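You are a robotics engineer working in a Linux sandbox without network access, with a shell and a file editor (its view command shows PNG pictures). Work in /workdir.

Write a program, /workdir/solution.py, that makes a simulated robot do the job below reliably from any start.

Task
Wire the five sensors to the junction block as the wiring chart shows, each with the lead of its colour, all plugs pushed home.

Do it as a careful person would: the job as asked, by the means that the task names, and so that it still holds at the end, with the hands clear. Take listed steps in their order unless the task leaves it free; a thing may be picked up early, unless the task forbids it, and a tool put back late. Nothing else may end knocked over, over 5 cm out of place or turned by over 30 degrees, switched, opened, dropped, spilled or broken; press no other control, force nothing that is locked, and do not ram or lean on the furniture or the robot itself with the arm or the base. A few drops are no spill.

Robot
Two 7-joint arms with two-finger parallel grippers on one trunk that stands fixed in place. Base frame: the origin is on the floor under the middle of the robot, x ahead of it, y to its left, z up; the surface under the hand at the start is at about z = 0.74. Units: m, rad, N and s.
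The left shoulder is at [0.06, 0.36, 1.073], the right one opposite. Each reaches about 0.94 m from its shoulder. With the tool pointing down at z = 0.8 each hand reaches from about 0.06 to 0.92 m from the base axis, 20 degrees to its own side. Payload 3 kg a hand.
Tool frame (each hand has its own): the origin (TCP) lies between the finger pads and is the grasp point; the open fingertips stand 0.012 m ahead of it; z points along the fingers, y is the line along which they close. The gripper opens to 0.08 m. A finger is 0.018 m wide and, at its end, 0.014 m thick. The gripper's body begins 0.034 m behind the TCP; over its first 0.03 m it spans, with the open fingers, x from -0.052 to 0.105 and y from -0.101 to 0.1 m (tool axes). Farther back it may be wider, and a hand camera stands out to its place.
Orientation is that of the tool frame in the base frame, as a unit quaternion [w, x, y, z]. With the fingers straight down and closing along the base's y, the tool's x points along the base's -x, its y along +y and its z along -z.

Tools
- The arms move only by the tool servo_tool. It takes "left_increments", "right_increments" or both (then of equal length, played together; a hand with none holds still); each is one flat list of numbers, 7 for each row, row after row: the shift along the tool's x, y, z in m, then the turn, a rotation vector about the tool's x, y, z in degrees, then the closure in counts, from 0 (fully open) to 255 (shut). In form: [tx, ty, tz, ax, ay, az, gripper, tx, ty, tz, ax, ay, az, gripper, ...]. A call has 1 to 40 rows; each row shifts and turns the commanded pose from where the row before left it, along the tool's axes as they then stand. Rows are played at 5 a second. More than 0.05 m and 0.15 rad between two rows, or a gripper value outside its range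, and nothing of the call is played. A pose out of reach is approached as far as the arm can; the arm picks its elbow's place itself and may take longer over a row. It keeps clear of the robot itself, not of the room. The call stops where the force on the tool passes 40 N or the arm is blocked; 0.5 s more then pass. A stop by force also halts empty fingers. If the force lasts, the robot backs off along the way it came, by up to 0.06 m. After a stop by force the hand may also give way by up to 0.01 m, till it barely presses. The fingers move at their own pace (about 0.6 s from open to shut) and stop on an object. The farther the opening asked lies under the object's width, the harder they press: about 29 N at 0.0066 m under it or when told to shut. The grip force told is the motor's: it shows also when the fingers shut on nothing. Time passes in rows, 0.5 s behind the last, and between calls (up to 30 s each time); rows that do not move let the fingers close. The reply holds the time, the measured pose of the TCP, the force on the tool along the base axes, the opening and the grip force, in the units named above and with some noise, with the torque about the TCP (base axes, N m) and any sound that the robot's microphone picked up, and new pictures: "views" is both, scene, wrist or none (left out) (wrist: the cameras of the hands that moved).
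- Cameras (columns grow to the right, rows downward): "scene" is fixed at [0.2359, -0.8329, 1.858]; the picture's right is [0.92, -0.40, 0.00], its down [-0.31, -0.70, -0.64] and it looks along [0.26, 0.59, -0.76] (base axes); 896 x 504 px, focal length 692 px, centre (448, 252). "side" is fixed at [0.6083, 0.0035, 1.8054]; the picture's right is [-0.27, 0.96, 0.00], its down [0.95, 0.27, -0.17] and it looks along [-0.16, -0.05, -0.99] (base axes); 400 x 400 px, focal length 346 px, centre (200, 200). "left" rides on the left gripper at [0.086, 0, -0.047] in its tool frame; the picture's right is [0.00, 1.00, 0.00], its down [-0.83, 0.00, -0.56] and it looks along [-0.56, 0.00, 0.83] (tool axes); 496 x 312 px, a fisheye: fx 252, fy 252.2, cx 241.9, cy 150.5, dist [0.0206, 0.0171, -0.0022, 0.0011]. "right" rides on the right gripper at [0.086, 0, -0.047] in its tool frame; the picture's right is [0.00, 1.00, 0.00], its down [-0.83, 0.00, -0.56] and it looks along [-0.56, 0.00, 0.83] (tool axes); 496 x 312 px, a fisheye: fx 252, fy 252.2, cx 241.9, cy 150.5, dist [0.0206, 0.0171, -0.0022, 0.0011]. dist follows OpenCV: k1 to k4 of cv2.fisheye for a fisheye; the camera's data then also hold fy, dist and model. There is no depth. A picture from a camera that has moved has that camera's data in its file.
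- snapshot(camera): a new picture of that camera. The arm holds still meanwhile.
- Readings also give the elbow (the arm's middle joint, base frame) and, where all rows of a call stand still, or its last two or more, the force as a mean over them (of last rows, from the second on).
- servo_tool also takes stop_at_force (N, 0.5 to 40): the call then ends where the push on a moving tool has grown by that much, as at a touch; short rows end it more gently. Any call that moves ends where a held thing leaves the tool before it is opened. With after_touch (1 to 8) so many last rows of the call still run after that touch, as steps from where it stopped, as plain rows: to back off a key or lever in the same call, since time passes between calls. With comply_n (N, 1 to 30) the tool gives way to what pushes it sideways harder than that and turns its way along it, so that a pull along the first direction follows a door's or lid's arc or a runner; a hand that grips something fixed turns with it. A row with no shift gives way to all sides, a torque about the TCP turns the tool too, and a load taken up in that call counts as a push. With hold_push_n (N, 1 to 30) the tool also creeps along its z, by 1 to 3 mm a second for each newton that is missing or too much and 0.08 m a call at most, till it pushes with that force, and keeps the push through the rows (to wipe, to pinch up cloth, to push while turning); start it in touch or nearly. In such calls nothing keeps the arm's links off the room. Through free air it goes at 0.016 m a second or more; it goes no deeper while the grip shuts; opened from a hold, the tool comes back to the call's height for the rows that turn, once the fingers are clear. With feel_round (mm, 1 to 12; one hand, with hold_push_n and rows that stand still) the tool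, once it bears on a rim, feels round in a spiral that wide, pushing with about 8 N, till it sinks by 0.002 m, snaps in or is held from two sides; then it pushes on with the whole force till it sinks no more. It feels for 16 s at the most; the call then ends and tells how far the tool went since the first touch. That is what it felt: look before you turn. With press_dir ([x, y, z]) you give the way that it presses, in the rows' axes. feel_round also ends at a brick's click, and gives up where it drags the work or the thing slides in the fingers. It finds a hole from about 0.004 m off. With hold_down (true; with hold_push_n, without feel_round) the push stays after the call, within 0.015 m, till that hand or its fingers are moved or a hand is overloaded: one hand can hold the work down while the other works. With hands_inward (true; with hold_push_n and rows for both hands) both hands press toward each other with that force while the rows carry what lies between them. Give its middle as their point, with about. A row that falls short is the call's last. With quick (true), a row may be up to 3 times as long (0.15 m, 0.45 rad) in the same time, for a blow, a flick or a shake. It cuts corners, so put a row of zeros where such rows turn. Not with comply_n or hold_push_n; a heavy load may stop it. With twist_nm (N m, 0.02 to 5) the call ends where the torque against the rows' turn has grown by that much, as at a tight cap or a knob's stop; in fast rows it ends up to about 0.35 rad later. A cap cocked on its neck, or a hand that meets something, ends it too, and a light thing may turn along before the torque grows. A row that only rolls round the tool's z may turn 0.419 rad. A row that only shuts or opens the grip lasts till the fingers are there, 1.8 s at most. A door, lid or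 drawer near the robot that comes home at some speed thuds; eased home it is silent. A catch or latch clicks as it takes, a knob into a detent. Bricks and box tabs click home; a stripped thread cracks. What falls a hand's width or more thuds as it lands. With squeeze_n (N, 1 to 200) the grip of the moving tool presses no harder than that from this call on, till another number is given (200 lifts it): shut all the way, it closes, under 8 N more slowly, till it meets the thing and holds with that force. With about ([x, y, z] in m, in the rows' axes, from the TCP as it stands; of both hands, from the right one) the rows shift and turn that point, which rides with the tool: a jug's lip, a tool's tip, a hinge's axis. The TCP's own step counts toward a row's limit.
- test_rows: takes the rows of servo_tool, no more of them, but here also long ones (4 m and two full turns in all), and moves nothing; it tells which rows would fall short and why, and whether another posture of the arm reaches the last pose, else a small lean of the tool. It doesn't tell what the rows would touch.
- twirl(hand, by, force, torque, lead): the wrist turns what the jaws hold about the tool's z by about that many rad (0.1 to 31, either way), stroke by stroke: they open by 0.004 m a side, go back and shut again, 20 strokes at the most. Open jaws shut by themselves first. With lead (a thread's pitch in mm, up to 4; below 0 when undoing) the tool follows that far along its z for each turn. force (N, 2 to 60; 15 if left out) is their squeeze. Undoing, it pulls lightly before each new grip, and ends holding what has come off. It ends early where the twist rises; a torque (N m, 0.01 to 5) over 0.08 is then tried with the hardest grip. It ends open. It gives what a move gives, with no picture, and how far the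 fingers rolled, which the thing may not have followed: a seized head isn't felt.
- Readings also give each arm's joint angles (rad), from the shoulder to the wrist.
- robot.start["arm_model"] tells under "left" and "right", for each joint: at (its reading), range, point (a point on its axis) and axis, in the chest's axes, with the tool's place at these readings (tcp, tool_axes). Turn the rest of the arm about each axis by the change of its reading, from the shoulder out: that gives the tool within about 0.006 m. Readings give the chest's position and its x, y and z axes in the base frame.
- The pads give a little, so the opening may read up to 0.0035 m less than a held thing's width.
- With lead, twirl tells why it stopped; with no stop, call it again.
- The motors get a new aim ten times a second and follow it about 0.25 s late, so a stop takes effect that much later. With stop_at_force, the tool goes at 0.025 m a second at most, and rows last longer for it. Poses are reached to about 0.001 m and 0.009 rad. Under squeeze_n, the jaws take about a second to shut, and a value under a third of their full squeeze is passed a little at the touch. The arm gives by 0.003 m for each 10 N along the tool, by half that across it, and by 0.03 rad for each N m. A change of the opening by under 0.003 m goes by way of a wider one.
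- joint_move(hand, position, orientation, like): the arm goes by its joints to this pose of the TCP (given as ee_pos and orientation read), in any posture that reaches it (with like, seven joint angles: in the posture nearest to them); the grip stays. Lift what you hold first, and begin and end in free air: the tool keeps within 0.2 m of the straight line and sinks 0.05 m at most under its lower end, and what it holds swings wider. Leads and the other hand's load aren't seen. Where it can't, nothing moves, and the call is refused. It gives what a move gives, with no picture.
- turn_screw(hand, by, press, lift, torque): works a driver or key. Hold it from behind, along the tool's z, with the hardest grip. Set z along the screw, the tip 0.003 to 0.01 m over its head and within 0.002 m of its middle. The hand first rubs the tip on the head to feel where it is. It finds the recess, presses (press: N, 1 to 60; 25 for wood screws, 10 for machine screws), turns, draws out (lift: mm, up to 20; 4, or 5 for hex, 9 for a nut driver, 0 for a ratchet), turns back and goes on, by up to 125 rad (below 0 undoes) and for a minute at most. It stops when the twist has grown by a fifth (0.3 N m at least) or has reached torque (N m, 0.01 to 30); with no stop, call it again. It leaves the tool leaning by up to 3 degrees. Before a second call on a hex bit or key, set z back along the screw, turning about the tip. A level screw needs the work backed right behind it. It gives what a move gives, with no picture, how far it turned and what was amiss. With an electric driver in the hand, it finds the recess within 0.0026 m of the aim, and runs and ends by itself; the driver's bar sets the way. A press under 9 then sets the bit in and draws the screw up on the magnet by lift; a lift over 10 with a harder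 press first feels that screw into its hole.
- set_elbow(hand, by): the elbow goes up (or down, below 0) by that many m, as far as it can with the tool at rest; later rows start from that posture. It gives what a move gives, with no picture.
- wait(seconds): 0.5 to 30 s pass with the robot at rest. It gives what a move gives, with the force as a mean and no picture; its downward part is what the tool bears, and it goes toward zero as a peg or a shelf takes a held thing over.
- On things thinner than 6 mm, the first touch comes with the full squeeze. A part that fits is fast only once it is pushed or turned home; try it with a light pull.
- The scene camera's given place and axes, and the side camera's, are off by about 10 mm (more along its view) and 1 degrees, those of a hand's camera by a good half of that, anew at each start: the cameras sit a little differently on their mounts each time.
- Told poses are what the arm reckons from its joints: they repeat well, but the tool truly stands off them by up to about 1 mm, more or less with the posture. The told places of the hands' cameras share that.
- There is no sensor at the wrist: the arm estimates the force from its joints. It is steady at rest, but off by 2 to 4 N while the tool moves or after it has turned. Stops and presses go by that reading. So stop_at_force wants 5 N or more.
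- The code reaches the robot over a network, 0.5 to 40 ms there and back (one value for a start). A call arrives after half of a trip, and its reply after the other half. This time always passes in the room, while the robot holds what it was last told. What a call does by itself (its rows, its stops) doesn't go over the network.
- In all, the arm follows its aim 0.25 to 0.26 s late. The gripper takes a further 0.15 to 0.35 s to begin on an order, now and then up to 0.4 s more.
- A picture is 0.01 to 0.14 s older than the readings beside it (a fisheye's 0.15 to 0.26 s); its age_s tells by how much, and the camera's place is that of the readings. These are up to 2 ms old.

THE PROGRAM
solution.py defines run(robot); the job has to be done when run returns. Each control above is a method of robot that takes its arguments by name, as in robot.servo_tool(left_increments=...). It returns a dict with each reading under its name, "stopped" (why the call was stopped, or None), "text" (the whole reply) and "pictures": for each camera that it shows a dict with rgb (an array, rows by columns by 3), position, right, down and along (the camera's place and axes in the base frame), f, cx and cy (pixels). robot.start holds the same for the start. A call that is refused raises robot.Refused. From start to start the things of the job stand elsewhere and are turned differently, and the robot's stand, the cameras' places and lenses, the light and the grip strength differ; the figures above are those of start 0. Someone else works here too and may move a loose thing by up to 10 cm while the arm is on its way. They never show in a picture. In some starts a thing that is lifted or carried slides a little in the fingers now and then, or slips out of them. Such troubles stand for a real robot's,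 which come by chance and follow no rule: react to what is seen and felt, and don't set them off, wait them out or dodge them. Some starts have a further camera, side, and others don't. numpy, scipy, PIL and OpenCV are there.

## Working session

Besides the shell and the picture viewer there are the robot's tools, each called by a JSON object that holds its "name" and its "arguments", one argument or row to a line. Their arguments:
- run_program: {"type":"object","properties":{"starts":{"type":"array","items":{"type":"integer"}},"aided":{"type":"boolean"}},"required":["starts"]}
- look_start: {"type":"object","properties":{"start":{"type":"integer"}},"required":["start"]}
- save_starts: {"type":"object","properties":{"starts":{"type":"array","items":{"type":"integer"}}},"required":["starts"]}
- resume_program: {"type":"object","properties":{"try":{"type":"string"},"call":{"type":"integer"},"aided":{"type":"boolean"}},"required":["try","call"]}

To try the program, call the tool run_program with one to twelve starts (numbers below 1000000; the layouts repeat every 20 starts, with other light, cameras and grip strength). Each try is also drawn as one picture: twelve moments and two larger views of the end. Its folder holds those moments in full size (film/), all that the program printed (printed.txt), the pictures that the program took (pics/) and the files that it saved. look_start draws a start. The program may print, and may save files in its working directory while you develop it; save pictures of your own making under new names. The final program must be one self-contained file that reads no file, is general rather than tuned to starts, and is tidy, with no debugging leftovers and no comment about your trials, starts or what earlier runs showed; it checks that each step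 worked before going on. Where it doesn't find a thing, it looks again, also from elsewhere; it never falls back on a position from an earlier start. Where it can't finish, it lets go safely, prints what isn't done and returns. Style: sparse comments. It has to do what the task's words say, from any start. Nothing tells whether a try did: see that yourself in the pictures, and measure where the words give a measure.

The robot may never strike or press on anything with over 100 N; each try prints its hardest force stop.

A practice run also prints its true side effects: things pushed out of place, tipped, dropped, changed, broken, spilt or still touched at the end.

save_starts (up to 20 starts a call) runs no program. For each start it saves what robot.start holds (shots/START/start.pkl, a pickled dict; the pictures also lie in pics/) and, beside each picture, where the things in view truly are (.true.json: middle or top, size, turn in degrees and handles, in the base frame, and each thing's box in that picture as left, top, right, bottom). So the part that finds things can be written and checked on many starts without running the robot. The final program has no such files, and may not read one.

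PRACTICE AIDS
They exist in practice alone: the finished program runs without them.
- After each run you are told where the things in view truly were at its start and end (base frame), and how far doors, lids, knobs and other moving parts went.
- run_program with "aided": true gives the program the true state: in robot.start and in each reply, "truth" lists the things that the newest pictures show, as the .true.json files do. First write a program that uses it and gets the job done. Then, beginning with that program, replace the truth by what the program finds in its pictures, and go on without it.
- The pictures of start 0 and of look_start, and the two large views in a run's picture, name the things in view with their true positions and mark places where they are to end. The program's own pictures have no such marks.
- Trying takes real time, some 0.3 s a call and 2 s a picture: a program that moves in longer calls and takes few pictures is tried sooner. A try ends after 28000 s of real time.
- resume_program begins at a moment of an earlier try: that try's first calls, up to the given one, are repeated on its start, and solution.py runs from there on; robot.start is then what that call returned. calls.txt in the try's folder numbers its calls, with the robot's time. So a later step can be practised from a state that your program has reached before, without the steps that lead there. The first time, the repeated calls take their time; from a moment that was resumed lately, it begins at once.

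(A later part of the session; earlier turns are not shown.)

```bash
cd /workdir/dev; wc -l parts/*; cat build.py; cat parts/p7*
```

```text
  247 parts/p1.py
  224 parts/p2.py
  302 parts/p3.py
  177 parts/p4.py
   85 parts/p5.py
  188 parts/p6.py
  638 parts/p7.py
 1861 total
import sys,glob
src=''.join(open(f).read() for f in sorted(glob.glob('/workdir/dev/parts/p*.py')))
open('/workdir/dev/sol.py','w').write(src)
if len(sys.argv)==1: src=''.join(l for l in src.splitlines(True) if not l.strip().startswith('debug('))
for a in sys.argv[1:]: src+=open('/workdir/dev/'+a).read()
open('/workdir/solution.py','w').write(src)
compile(src,'s','exec')

TRIES = 12
TWISTED = 1.1


class Job:
    def __init__(self, robot):
        self.drive = Drive(robot)
        self.arms = {arm.side: arm for arm in (Arm(self.drive, hand) for hand in ('right', 'left'))}
        self.block, self.rail, self.chart = junction_block(), sensor_rail(), Chart()
        self.room = self.inks = None
        self.leads, self.tables = [], {}

    def taken(self):
        return [socket for lead in self.leads for socket in lead.taken()]

    # moving and looking

    def go(self, ways, **options):
        stop = self.drive.move(ways, **options)
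        self.check_holds()
        if stop:
            raise Setback(f'a move ended early: {stop}')

    def holders(self):
        return [arm for arm in self.arms.values() if arm.hold]

    def check_holds(self):
        lost = [arm for arm in self.holders() if arm.gap < 0.0008]
        slid = [arm for arm in self.holders() if arm.hold.ready and not arm.has_plug]
        for arm in slid:
            arm.hold = Hold(False)
        for arm in lost:
            arm.hold = None
            arm.jaws(LOOSE, 2)
        if lost or slid:
            raise Setback('the lead has slipped')

    def margin(self, poses):
        boxes = HAND + finger_boxes(OPEN)
        arches = [lead.headroom(placed(boxes, poses)).min(1) + 0.015 for lead in self.leads if all(lead.seated)]
        return np.min([self.room.clearance(poses, boxes)] + arches, 0)

    def route(self, arm, goal):
        """A way to a pose that is as high as it has to be."""
        start, goal = arm.pose, arm.unwound(goal)
        way = []
        for lift in np.arange(0, 0.36, 0.03) if self.room else ():
            level = min(start[2], goal[2]) + lift
            way = [raised(pose, level) for pose in (start, goal)]
            if self.margin(way_through(way, 16)).min() > 0.02:
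                break
        return way + [goal]

    def travel(self, arm, goal, **options):
        if arm.move(*self.route(arm, goal), **options):
            self.park(arm)
            self.go({arm: self.route(arm, goal)}, **options)

    def park(self, arm):
        rest = arm.rest
        for _ in range(3):
            if length(arm.pose[:3] - rest[:3]) < 0.01 or not arm.move(*self.route(arm, rest)):
                return arm.straighten(0.4)
            pose = arm.pose
            arm.move(shifted(pose * [1, 1, 1, 1, 0.6, 0.6], 0.04 * UP + 0.03 * unit(rest[:3] - pose[:3])))
        if arm.pose[2] > BENCH_Z + 0.2:
            arm.swing(rest)

    def look(self, arm, target, distance, heading, pitch, roll=0):
        offsets = grid((0, 0.04, 0.08, 0.13), np.arange(-80, 81, 20), np.arange(-45, 16, 15), [0])
        poses = arm.unwound(viewpoint(target, distance + offsets[:, 0], offsets[:, 1:] + [heading, pitch, roll]))
        cost = length(offsets / [0.05, 30, 20, 1])
        cost += 3 * shortfall(self.room.ease(arm, poses), 0.25) + 12 * shortfall(self.margin(poses), 0.04)
        self.travel(arm, poses[np.argmin(cost)], rest=1)
        view = arm.look()
        return view if self.inks is None else paint(view, self.inks)

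    def side_of(self, point):
        return 1 if (point - self.block.at([0, 0])) @ self.block.left > 0 else -1

    def scan(self, target, distance):
        arm = self.arms[self.side_of(target)]
        self.park(self.arms[-arm.side])
        arm.jaws(OPEN)
        return [self.look(arm, target, distance, self.room.heading + 180 + 60 * arm.side, pitch, roll * arm.side)
                for pitch, roll in ((15, -17), (15, 17), (42, 0))]

    # the survey

    def find_fixtures(self, arm, shift):
        """Look for block, rail and chart from high above; returns the view of the last two."""
        block, rail, chart = self.block, self.rail, self.chart
        self.park(self.arms[-arm.side])
        self.travel(arm, viewpoint(np.array([0.6, shift, BENCH_Z + 0.02]), 0.38, [180, 20, 0]), rest=1)
        if block.find(arm.look(), [0.6, shift, 0], 0.25) < 0.3:
            raise Setback('the junction block is not in sight')
        angles = grid([block.place[2] + 180], np.arange(-10, -31, -5), [0])
        poses = arm.unwound(viewpoint(block.at([0.25, shift / 3]) + 0.06 * UP, 0.38, angles))
        self.travel(arm, poses[np.argmax(np.minimum(arm.postures(poses)[1], 0.2))], rest=1)
        view = arm.look()
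        if rail.find(view, block.beyond(0.16), 0.08) < 0.35 or chart.find(view, rail.beyond(0.1)) < 0.15:
            raise Setback('the sensors or the chart are not in sight')
        self.room = Room(block, rail, chart)
        return view

    def read_chart(self, views):
        """Learn from the chart which lead goes where; the views show the sockets' labels."""
        block, rail, chart = self.block, self.rail, self.chart
        middle, facing = chart.at([0, 0.15])[0], chart.place[2] + 180
        for arm, distance in itertools.product((self.arms[1], self.arms[-1]), (0.34, 0.42)):
            self.park(self.arms[-arm.side])
            view = self.look(arm, middle, distance, facing, -20)
            value = chart.find(view, rail.beyond(0.1))
            if value < 0.4 or not chart.readable(view):
                debug('chart', value, chart.readable(view))
                continue
            sensors, first = match_tags(chart.tags(view, 0), rail, views)
            ports, second = match_tags(chart.tags(view, 1), block, views)
            if min(first, second) > 0.7:
                self.room, self.inks = Room(block, rail, chart), chart.inks(view)
                self.leads = [Lead(row, f'B{sensor + 1} to X{port + 1}', block.sockets()[port], rail.sockets()[sensor])
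                              for row, (sensor, port) in enumerate(zip(sensors, ports))]
                debug('survey', self, value, first, second)
                return
        raise Setback('the wiring chart cannot be read')

    def survey(self, arm, shift):
        block, rail = self.block, self.rail
        views, scans = [self.find_fixtures(arm, shift)], []
        middle, facing = block.at([0.06, 0]), block.place[2] + 180
        for arm in self.arms.values():
            self.park(self.arms[-arm.side])
            views += [self.look(arm, *spot) for spot in (
                (block.at([0, 0]), 0.15, facing, 20), (rail.at([-0.02, 0]), 0.17, facing, 10),
                (middle, 0.24, facing - arm.side * 85, 0), (middle, 0.3, facing, -15),
                (middle, 0.24, facing + arm.side * 75, -10))]
            scans.append(self.scan(block.at([0.02, 0.25 * arm.side]), 0.3))
        mounts = {arm.hand: arm.mount.copy() for arm in self.arms.values()}
        error = calibrate(views, [block, rail], mounts)
        debug('calibrated', error)
        if error > 0.4:
            raise Setback('the labels of the sockets are not seen well enough')
        for arm in self.arms.values():
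            arm.mount = mounts[arm.hand]
        self.read_chart(views)
        for scan in scans:
            for view in scan:
                view.remount(mounts[view.hand])
                paint(view, self.inks)
            for lead in self.leads:
                plugs, cable = lead.seen_in(scan, self.room)
                if sum(plug.score for plug in plugs) > sum(plug.score for plug in lead.plugs):
                    lead.plugs, lead.cable = plugs, cable

    # the order of the leads

    def insertion_cost(self, lead, end, arm, before):
        if (lead, end, arm) not in self.tables:
            way = Insertion(self.room, arm, held_plug(), lead.sockets[end], end)
            self.tables[lead, end, arm] = way.base, {other: sum(map(way.crowding, other.sockets)) for other in self.leads}
        base, crowding = self.tables[lead, end, arm]
        return np.min(base + sum(crowding[other] for other in before if other is not lead))

    def wiring_cost(self, lead, arm, before):
        """The cost of a lead if this arm serves its sensor and the other one its port."""
        return (self.insertion_cost(lead, SENSOR, arm, before)
                + self.insertion_cost(lead, PORT, self.arms[-arm.side], before))

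    def choose(self):
        """The lead to go on with: the first of the order that leaves the hands the most room."""
        def total(order):
            return sum(min(self.wiring_cost(lead, arm, done + list(order[:i])) for arm in self.arms.values())
                       for i, lead in enumerate(order))

        done = [lead for lead in self.leads if all(lead.seated)]
        left = [lead for lead in self.leads if not all(lead.seated) and lead.tries < TRIES]
        if not left:
            return None
        order = min(itertools.permutations(left), key=lambda order: total(order) - 1000 * any(order[0].seated))
        debug('order', [l.name[:2] for l in order], '%.1f' % total(order))
        return order[0]

    # handling a lead

    def locate(self, lead):
        """Look where the lead was, then farther afield; notes what lies round it too."""
        block = self.block
        was = np.mean([plug.centre for plug in lead.plugs], 0) if lead.plugs else block.at([0, 0])
        side = self.side_of(was)
        places = [(was, 0.24)] + [(block.at([0.02, y * side]), 0.3) for y in (0.25, 0.01, -0.25)]
        best = (-1, None, None)
        for target, distance in places:
            for _ in range(2):
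                views = self.scan(target, distance)
                plugs, cable = lead.seen_in(views, self.room)
                middle = np.median([plug.centre for plug in plugs] or (cable if len(cable) > 40 else [target]), 0)
                if length((middle - target)[:2]) < 0.09:
                    break
                target, distance = middle, 0.22
            best = max(best, (1000 * sum(plug.score for plug in plugs) + 0.1 * len(cable), views, (plugs, cable)), key=lambda b: b[0])
            if plugs:
                break
        _, views, (lead.plugs, lead.cable) = best
        debug('plugs', lead, lead.plugs)
        around = [other.seen_in(views, self.room) if other is not lead else (lead.plugs, lead.cable) for other in self.leads]
        for other, (plugs, cable) in zip(self.leads, around):
            if len(plugs) == other.seated.count(False):
                other.plugs, other.cable = plugs, cable
        return [plug for plugs, _ in around for plug in plugs], np.concatenate([cable for _, cable in around])

    def plan_grasp(self, lead):
        plugs, cables = self.locate(lead)
        plugs += [Plug(socket + SEAT * UP, -UP) for socket in self.taken()]
        arms = self.arms.values()
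        grasps = cable_grasps(Clutter(self.room, plugs, cables), lead, arms)
        for plug in lead.plugs:
            own = np.r_[lead.cable[cKDTree(plug.at(np.linspace(-0.04, TIP, 30))).query(lead.cable)[0] < 0.011],
                        cables[cKDTree(plug.at(np.linspace(0.012, TIP, 8))).query(cables)[0] < 0.008], [plug.centre]]
            clutter = Clutter(self.room, [other for other in plugs if other is not plug], cables)
            grasps += plug_grasps(clutter, plug, own, arms)
        for grasp in grasps:
            grasp.cost += 2 * (grasp.arm.side != self.side_of(grasp.pose[:3]))
            grasp.cost += sum(5 * shortfall(length((grasp.pose - pose) / ([0.04] * 3 + [60] * 3)), 1) for pose in lead.tried)
        grasps.sort(key=lambda grasp: grasp.cost)
        debug('grasps', grasps[:1] + [g for g in grasps if g.hold.ready][:1])
        if not grasps or grasps[0].cost > HOPELESS:
            raise Setback(f'lead {lead.name} is out of sight or out of reach')
        return grasps[0]

    def follow(self, lead, grasp):
        """Look from just above the grasp, and move it along if the lead has shifted a little."""
        view, piece, pose = paint(grasp.arm.look(), self.inks), grasp.piece, grasp.pose

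        def moved(x):
            return piece.centre + x * [1, 1, 0], spin(UP, np.radians(x[..., 2])) @ piece.axis

        def score(x, spread=0.001):
            if grasp.hold.slack:
                return cable_score(view, lead.colour, *moved(x)) - 30 * length(x[:, :2]) - np.abs(x[:, 2]) / 100
            return outline_score([view], lead.colour, *moved(x), spread) / piece.score - 5 * length(x[:, :2])

        changes = grid(*[np.arange(-0.014, 0.015, 0.002)] * 2, np.arange(-24, 25, 6))
        change, value = climb(score, changes[np.argmax(score(changes, 0.002))], (0.001, 0.001, 2), 3)
        debug('recheck', change, '%.2f' % value)
        place = moved(change)[0] + spin(UP, np.radians(change[2])) @ (pose[:3] - piece.centre)
        grasp.pose = np.r_[place, pose[3] + change[2], pose[4:]]
        before, after = self.room.clearance(np.array([pose, grasp.pose]), HAND + finger_boxes(grasp.gap), bench=False)
        if value < 0.6 or after < min(before - 0.002, 0.002):
            raise Setback(f'lead {lead.name} has moved')

    def pick(self, lead, grasp):
        arm = grasp.arm
        lead.tried.append(grasp.pose)
        self.park(self.arms[-arm.side])
        arm.jaws(grasp.gap)
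        self.travel(arm, shifted(grasp.pose, 0.04 * UP), rest=1)
        arm.raise_elbow()
        self.follow(lead, grasp)
        pose = grasp.pose
        self.go({arm: [shifted(pose, 0.018 * UP)]})
        stop = arm.move(pose, speed=0.015, stop_at_force=7)
        debug('down', arm, pose, stop)
        if not stop or arm.pose[2] < pose[2] + 0.003:
            arm.jaws(0, 3)
            debug('closed', arm)
            if 0.0008 < arm.gap < 0.006 if grasp.hold.slack else arm.has_plug:
                arm.hold = grasp.hold
                return self.go({arm: [shifted(pose, 0.04 * UP)]}, speed=0.08)
            arm.jaws(grasp.gap, 2)
        arm.move(shifted(pose, 0.06 * UP), speed=0.08)
        raise Setback(f'the hand got no hold of lead {lead.name}')

    # handing a lead from one hand to the other

    def aloft(self, arm, aside, height, pitch, turn=65):
        """A pose in the free air over the block, with the back of the hand toward the other arm."""
        x, y, _ = self.block.at([0.02, 0])
        return arm.unwound([np.clip(x, 0.54, 0.61), y / 3 + aside * arm.side, self.room.floor + height,
                            180 - turn * arm.side, pitch, 0])

    def perch(self, arm):
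        """The pose from which an arm lets the lead hang, and about where the far plug then is."""
        pose = self.aloft(arm, 0.18, 0.6, -15, (55, 5, 100)[arm.hold.turns % 3])
        drop = 0.31 if arm.hold.ready else min(0.345, 0.37 - arm.hold.slack)
        return pose, pose[:3] - 0.06 * toward(pose[3]) - drop * UP
< truncated lines 303-373 >
...1)
        self.go({arm: [shifted(pose, 0.07 * toward(pose[3]))]}, speed=0.04)

    def abreast(self):
        """Ways for both hands to one height, with the lead slack between them."""
        apart = np.clip(0.3 - max(arm.hold.slack for arm in self.holders()), 0.15, 0.22)
        return {arm: [self.aloft(arm, apart / 2, 0.4, -35)] for arm in self.holders()}

    def hand_over(self, arm):
        """Take this arm's end down to where it would hang from the other hand, and let go of it."""
        holder, ways = self.arms[-arm.side], self.abreast()
        perch, near = self.perch(holder)
        pose = self.aloft(arm, 0, 0, GRIP_TILT - 90)
        pose[:3] = near + (0.02 + min(1.4 * arm.hold.slack, 0.14)) * UP + 0.015 * toward(pose[3])
        self.go({holder: ways[holder] + [perch], arm: ways[arm] + [pose]}, speed=0.12, rest=2)
        debug('releasing', arm, holder)
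        self.release(arm)

    def put_down(self, lead):
        """Lay whatever the hands hold on the bench beside the block."""
        if len(self.holders()) == 2:
            self.hand_over(min(self.holders(), key=lambda arm: arm.pose[2]))
        for arm in self.holders():
            self.park(self.arms[-arm.side])
            if lead.taken():
                spots = [lead.taken()[0] + [0, 0, 0.2], lead.taken()[0] + [-0.06, 0.25 * arm.side, 0.05]]
            else:
                self.hoist(arm)
                spots = [self.block.at([x, y * arm.side]) + z * UP for x, y, z in ((0.05, 0.22, 0.32), (0.08, 0.44, 0.07))]
            way = arm.unwound([[*spot, 180 - 80 * arm.side, 15, 0] for spot in spots])
            self.go({arm: way}, speed=0.1, calm=True)
            self.let_go(arm)

    def let_go(self, arm):
        """Open the hand as low down as it gets."""
        pose, arm.hold = arm.pose, None
        way = way_through([pose, shifted(pose, (self.room.floor - pose[2]) * UP)], 40)
        blocked = np.argmax(self.room.clearance(way, HAND + finger_boxes(LOOSE)) < 0.012)
        arm.move(way[max(blocked - 1, 0)], stop_at_force=6)
        arm.jaws(LOOSE, 2)
        arm.move(shifted(arm.pose, 0.08 * UP), speed=0.08)

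    # plugging in

    def showing(self, lead, arm):
        """Two poses in which an arm shows a plug, well within the lead's length, and one to look at it from."""
        other, facing = self.arms[-arm.side], self.room.heading + 180
        turn, rise = grid(np.arange(-60, 61, 15), (60, 53, 46)).T
        spots = lead.sockets[SENSOR] + 0.255 * toward(facing + turn, -rise)
        eyes = spots + 0.19 * toward(facing + 90 * arm.side, -38)
        poses = [arm.unwound(pose_with(0 * UP, spots, [facing - 15 * arm.side, -10, 32 * arm.side])),
                 arm.unwound(pose_with(0 * UP, spots, [facing + 18 * arm.side, -10, 24 * arm.side])),
                 other.unwound(pose_with(CAMERA_AT, eyes, [facing, 18, 45 * other.side]))]
        cost = np.abs(turn) / 100 - rise / 20
        cost += sum(5 * shortfall(self.room.ease(one, its), 0.35) for one, its in zip((arm, arm, other), poses))
        return [its[np.argmin(cost)] for its in poses]

    def inspect(self, lead, arm, ways):
        """Show a held plug to both hands' cameras, going there by these ways; returns it in tool axes."""
        other, (*poses, lookout) = self.arms[-arm.side], self.showing(lead, arm)
        self.go({arm: ways[arm] + [poses[0]], other: ways[other] + [lookout]}, speed=0.12)
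        arm.raise_elbow()
        other.raise_elbow()
        views = []
        for pose in poses:
            self.go({arm: [pose]}, rest=1)
            views += [paint(one.look(), self.inks) for one in (arm, other)]
            views[-1].hide(finger_boxes(arm.gap), arm.pose[:3], axes_of(arm.pose), 3)
            for view in views[-2:]:
                view.refer_to(arm.pose)
        held = fit_held(views, lead.colour)
        debug('held', lead, arm, held)
        return held

    def home_pose(self, arm, held, socket, end):
        way = Insertion(self.room, arm, held, socket, end)
        cost = way.base + sum(way.crowding(other) for other in self.taken() if other is not socket)
        debug('insertion', arm.hand, way.poses[np.argmin(cost), 3:5].round(), '%.1f' % cost.min())
        return way.poses[np.argmin(cost)], cost.min()

    def escort(self, arm, home, socket):
        """Where the other hand keeps the far end while this arm is at a socket."""
        other = self.arms[-arm.side]
        turn, radius, pitch = grid(np.arange(30, 101, 10), (0.15, 0.18), (-20, 0)).T
        heading = self.room.heading + 180 - turn * other.side
        poses = other.unwound(np.c_[socket + radius[:, None] * toward(heading) + 0.21 * UP, heading, pitch, 0 * pitch])
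        hand = np.concatenate([corners(HAND) @ axes_of(pose).T + pose[:3] for pose in (home, drawn_back(home))])
        cost = (10 * shortfall(distance_to(poses, HAND + finger_boxes(LOOSE), hand), 0.06) + np.abs(turn - 60) / 40
                + 5 * shortfall(self.room.ease(other, poses), 0.3) + 10 * shortfall(self.margin(poses), 0.04) + 10 * radius)
        return poses[np.argmin(cost)]

    def insert(self, lead, arm, end):
        other, socket = self.arms[-arm.side], lead.sockets[end]
        held = self.inspect(lead, arm, self.abreast() if other.hold else {
            one: [raised(one.pose, self.room.floor + 0.27)] for one in (arm, other)})
        home, cost = self.home_pose(arm, held, socket, end)
        arm.hold.ready = lies_well(held) and cost < CROWDED
        if not arm.hold.ready:
            raise Setback(f'a plug of lead {lead.name} lies badly in the hand')
        aside = self.escort(arm, home, socket) if other.hold else self.aloft(other, 0.4, 0.34, 0, 30)
        self.go({arm: [drawn_back(home, 0.08, 0.1)], other: [aside]}, speed=0.15)
        self.go({arm: [drawn_back(home), shifted(home, 0.03 * UP)]}, speed=0.1)
        stop = arm.move(shifted(home, 0.011 * UP), speed=0.025, stop_at_force=8)
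        debug('hover', arm, home, socket, stop)
        arm.stay(5, hold_push_n=18, feel_round=4, press_dir=held.axis.tolist())
        debug('pushed', arm, home, stop)
        if not self.drive.heard('snap') and arm.pose[2] < home[2] + 0.005:
            arm.move(at_height(home, arm.pose[2]), speed=0.03)
            arm.stay(8, hold_push_n=22, press_dir=held.axis.tolist())
            debug('again', arm, home, stop)
        if not self.drive.heard('snap'):
            self.go({arm: [shifted(home, 0.03 * UP), drawn_back(home)]}, speed=0.08)
            raise Setback(f'a plug of lead {lead.name} did not go in')
        lead.seated[end], arm.hold = True, None
        arm.move(at_height(home, arm.pose[2]), speed=0.03)
        self.leave(arm, home)

    def unhooking(self, arm, home):
        """A pose, shifted and turned toward the pull, in which a cable that has caught on a finger drops off."""
        pose, other = arm.pose, self.arms[-arm.side]
        taut = [lead.sockets for lead in self.leads if all(lead.seated) and abs(lead.headroom(pose[:3])) < 0.03]
        pull = np.mean(taut or [[home[:3], other.pose[:3]]], (0, 1)) - pose[:3]
        aside = toward(pose[3] + 90)
        return raised(pose + np.sign(pull @ aside) * np.r_[0.05 * aside, -20, 0, 0], home[2] + 0.055)

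    def leave(self, arm, home):
        """Let go of a seated plug and back out, feeling for a cable on a finger."""
        arm.jaws(LOOSE, 2, squeeze_n=200)
        *way, out = [drawn_back(home, *step) for step in ((0.05, 0.003), (0.08, 0.05), (0.1, 0.11))]
        for attempt in range(6):
            if not arm.move(*way, out, speed=0.016, stop_at_force=6):
                return
            pose = arm.pose
            way = [stop for stop in way if stop[2] > pose[2] + 0.002]
            debug('caught', (pose - home)[:3], arm.read('force'))
            if pose[2] > home[2] + 0.025:
                arm.move(self.unhooking(arm, home), speed=0.025, rest=3, stop_at_force=15)
                way = [drawn_back(arm.pose, 0.05, -0.02)] if attempt % 3 == 2 else []
                way.append(raised((way or [arm.pose])[0], out[2]))
        raise Setback('a hand is caught among the cables')

    def reach_for(self, lead, end, held, rise=0.0):
        """Bring a free hand round a plug that stands in its socket; returns that arm and its pose."""
        socket = lead.sockets[end]
        ways = {arm: self.home_pose(arm, held, socket, end) for arm in self.arms.values() if not arm.hold}
        arm = min(ways, key=lambda arm: ways[arm][1] + (arm.side != self.side_of(socket)))
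        other, home = self.arms[-arm.side], shifted(ways[arm][0], rise * UP)
        self.park(arm)
        if other.hold:
            pose = self.escort(arm, home, socket)
            self.go({other: [at_height(other.pose, pose[2]), pose]}, speed=0.12)
        else:
            self.park(other)
        arm.jaws(LOOSE)
        self.travel(arm, drawn_back(home))
        self.go({arm: [drawn_back(home, 0.05, 0.003)]}, speed=0.08)
        if all(arm.move(home, stop_at_force=10) for _ in range(2)):
            self.leave(arm, home)
            raise Setback(f'the hand does not get to a plug of lead {lead.name}')
        return arm, home

    def press_home(self, lead, end, rise):
        """Push down a plug that has been drawn up; gently held, if a cable has got between the pads too."""
        held = held_plug(60, 0.018, 0.004)
        arm, home = self.reach_for(lead, end, held, rise)
        arm.jaws(0, 6, squeeze_n=6)
        debug('again', arm, home, arm.gap)
        if arm.has_plug:
            arm.jaws(0, 2, squeeze_n=200)
        if arm.gap > 0.003:
            arm.stay(8, hold_push_n=22, press_dir=held.axis.tolist())
        debug('again', arm, home, arm.gap)
        arm.move(at_height(home, arm.pose[2]), speed=0.03)
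        self.leave(arm, arm.pose)

    def unplug(self, lead):
        """Take the seated plug of a half-wired lead out again, so that the lead can hang."""
        end = lead.seated.index(True)
        arm, home = self.reach_for(lead, end, held_plug())
        popped = self.drive.popped
        arm.jaws(0, 3)
        if arm.has_plug:
            arm.move(shifted(home, 0.03 * UP), speed=0.02)
        self.drive.popped = popped
        if not arm.has_plug or arm.pose[2] < home[2] + 0.015:
            lead.seated[end] = arm.gap > 0.008
            self.leave(arm, arm.pose)
            raise Setback(f'a plug of lead {lead.name} did not come out')
        lead.seated[end], arm.hold = False, Hold()
        self.go({arm: [drawn_back(home)]}, speed=0.08)

    def advance(self, lead):
        """Take the next step with a lead, by what the hands have of it."""
        holders = sorted(self.holders(), key=lambda arm: (arm.hold.ready, arm.pose[2]))
        wired = [other for other in self.leads if any(other.seated)]
        if any(lead.seated) and holders and holders[0].hold.ready:
            self.insert(lead, holders[0], lead.seated.index(False))
        elif any(lead.seated):
            self.unplug(lead)
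        elif not holders:
            self.pick(lead, self.plan_grasp(lead))
        elif len(holders) == 1:
            self.catch(lead, holders[0])
        elif not holders[0].hold.ready:
            self.hand_over(holders[0])
        else:
            self.insert(lead, min(holders, key=lambda arm: self.wiring_cost(lead, arm, wired)), SENSOR)

    def wire(self, lead):
        for arm in self.arms.values():
            self.park(arm)
        in_a_row = 0
        while not all(lead.seated) and lead.tries < TRIES:
            in_a_row = 0 if worked(self.advance, lead) else in_a_row + 1
            debug('setback', self, lead) if in_a_row else None
            lead.tries += in_a_row > 0
            for arm in self.holders():
                arm.hold.ready &= in_a_row < 3
        if not any(worked(self.put_down, lead) for _ in range(4)):
            for arm in self.holders():
                self.let_go(arm)

    # checking the work

    def low_pose(self, arm, turn):
        """A pose for a flat look at all sockets, from so many degrees to the arm's side."""
        heading = self.room.heading + 180 - turn * arm.side
        distance, rise, roll = grid(np.arange(0.3, 0.375, 0.01), (18, 26), np.arange(0, 61, 15) * arm.side).T
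        back = toward(heading, -rise)
        axes = Rotation.from_rotvec(back * roll[:, None], degrees=True).as_matrix() @ axes_of(grid([heading], rise - 50, [0]))
        eyes = self.block.at([0.06, 0]) + 0.025 * UP + distance[:, None] * back
        poses = arm.unwound(pose_with(CAMERA_AT, eyes, angles_of(axes)))
        cost = (distance / 0.05 + rise / 10 + np.abs(roll) / 60
                + 8 * shortfall(self.room.ease(arm, poses), 0.35) + 12 * shortfall(self.margin(poses), 0.024))
        return poses[np.argmin(cost)]

    def audit(self):
        """Look at all sockets and note which of them hold their plug; returns how far each stands out."""
        views, rises, self.drive.popped = [], {}, False
        for arm in self.arms.values():
            self.park(self.arms[-arm.side])
            arm.jaws(OPEN)
            for turn in (80, 62, 44):
                self.travel(arm, self.low_pose(arm, turn), rest=1)
                views.append(paint(arm.look(), self.inks))
        for lead, end in itertools.product(self.leads, (PORT, SENSOR)):
            if lead.seated[end]:
                score, rise = fit_standing(views, lead.colour, lead.sockets[end])
                debug('audit', lead, end, score, rise)
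                lead.seated[end], rises[lead, end] = score > 0 and rise < 0.008, rise
        debug('audited', self)
        usual = np.clip(np.median([0, *rises.values()]), -0.001, 0.001)
        return {(lead, end): rise - usual for (lead, end), rise in rises.items() if lead.seated[end]}

    def check_plugs(self):
        """Press home the plugs that a passing hand has drawn up; one that stays up counts as loose."""
        rises = self.audit()
        for limit in (0.0011, 0.0015, 0.002):
            proud = [(*place, rise) for place, rise in rises.items() if rise > limit]
            for lead, end, rise in proud:
                worked(self.press_home, lead, end, rise)
            rises = self.audit() if proud else rises
        for (lead, end), rise in rises.items():
            if rise > 0.003:
                lead.seated[end] = False

    def work(self):
        """Returns what isn't done."""
        if any(worked(self.survey, self.arms[side], shift) for side, shift in ((-1, 0), (1, 0.15), (-1, -0.15))):
            while lead := self.choose():
                self.wire(lead)
                if self.drive.popped or not self.choose():
                    any(worked(self.check_plugs) for _ in range(2))
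        debug('end', self)
        for arm in self.arms.values():
            self.park(arm)
        return [f'lead {lead.name}' for lead in self.leads if not all(lead.seated)] if self.leads else ['all five leads']


def run(robot):
    undone = Job(robot).work()
    print('Not done: ' + ', '.join(undone) if undone else 'All five sensors are wired.')
```

```bash
cd /workdir/dev; sed -n 300,376p parts/p7.py
```

```text
            top = raised(at_height(inside + carried * (perch - inside), inside[2]), floor + 0.54 - lower)
            ways.append([raised(start, floor + 0.13), inside, top, perch])
        ease = self.room.ease(arm, np.concatenate([way_through(way, 3) for way in ways])).reshape(len(ways), -1)
        cost = 10 * shortfall(ease, 0.15).sum(1) + choices @ [2, 1, 1, 3]
        debug('hoist', choices[np.argmin(cost)], '%.1f' % cost.min())
        self.go({arm: ways[np.argmin(cost)]}, speed=0.1, calm=True)
        arm.straighten(TWISTED)
        arm.hold.ready &= arm.twist() < TWISTED

    def sight(self, lead, holder, berth):
        """The hanging plug and its swing, from pairs of pictures half a swing apart."""
        arm, (_, near) = self.arms[-holder.side], self.perch(holder)
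        arm.jaws(OPEN)
        for distance, pitch, turns in 2 * ((0.28, -20, (40, 95)), (0.3, -27, (95, 50)), (0.26, -34, (55, 100))):
            views, pitch = [], max(pitch - 60 * holder.hold.slack, -40)
            for turn in turns:
                self.travel(arm, viewpoint(near, distance + berth, [180 - turn * arm.side, pitch, 0]), rest=1)
                views.append(arm.look())
                time.sleep(0.5)
                views.append(arm.look())
            self.check_holds()
            plug, swing = find_dangling([paint(view, self.inks) for view in views], lead.colour, near)
            debug('dangling', lead, plug, near, swing)
            if plug.score > max(0.42 - 4 * swing, 0.25):
                return plug, swing
        self.put_down(lead)
        raise Setback(f'no plug of lead {lead.name} hangs from the hand')

    def catch(self, lead, holder):
        """Take the hanging plug with the free hand; a swinging lead is stilled by its cable first."""
        arm = self.arms[-holder.side]
        if arm.twist() > TWISTED:
            self.park(arm)
        for attempt in range(6):
            self.hoist(holder)
            plug, swing = self.sight(lead, holder, 0.03 * (attempt // 2))
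            still = swing < 0.004 + 0.001 * attempt
            pose, cost = catching_pose(self.room, arm, plug if still else Plug(plug.at(-0.04), -UP))
            debug('catch', arm.hand[0], pose[3:].round(), '%.1f' % cost)
            if still and cost > 3 + attempt:
                holder.hold.turns += 1
                continue
            self.go({arm: [shifted(pose, distance * toward(pose[3])) for distance in (0.08, 0.03)]}, speed=0.12)
            self.go({arm: [pose]}, speed=0.02, rest=4)
            debug('catching', lead, arm)
            arm.jaws(0, 4)
            if still and arm.has_plug:
                arm.hold = Hold()
                holder.hold.slack += max(plug.centre[2] - self.perch(holder)[1][2], 0)
                return
            self.release(arm)
        holder.hold.turns += 1
        raise Setback(f'the hand keeps missing the hanging plug of lead {lead.name}')

    def release(self, arm):
        pose, arm.hold = arm.pose, None
        arm.jaws(0.02, 6)
        arm.jaws(OPEN, 1)
        self.go({arm: [shifted(pose, 0.07 * toward(pose[3]))]}, speed=0.04)

    def abreast(self):
        """Ways for both hands to one height, with the lead slack between them."""
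        apart = np.clip(0.3 - max(arm.hold.slack for arm in self.holders()), 0.15, 0.22)
        return {arm: [self.aloft(arm, apart / 2, 0.4, -35)] for arm in self.holders()}

    def hand_over(self, arm):
        """Take this arm's end down to where it would hang from the other hand, and let go of it."""
        holder, ways = self.arms[-arm.side], self.abreast()
        perch, near = self.perch(holder)
        pose = self.aloft(arm, 0, 0, GRIP_TILT - 90)
        pose[:3] = near + (0.02 + min(1.4 * arm.hold.slack, 0.14)) * UP + 0.015 * toward(pose[3])
        self.go({holder: ways[holder] + [perch], arm: ways[arm] + [pose]}, speed=0.12, rest=2)
        debug('releasing', arm, holder)
        self.release(arm)

    def put_down(self, lead):
        """Lay whatever the hands hold on the bench beside the block."""
```

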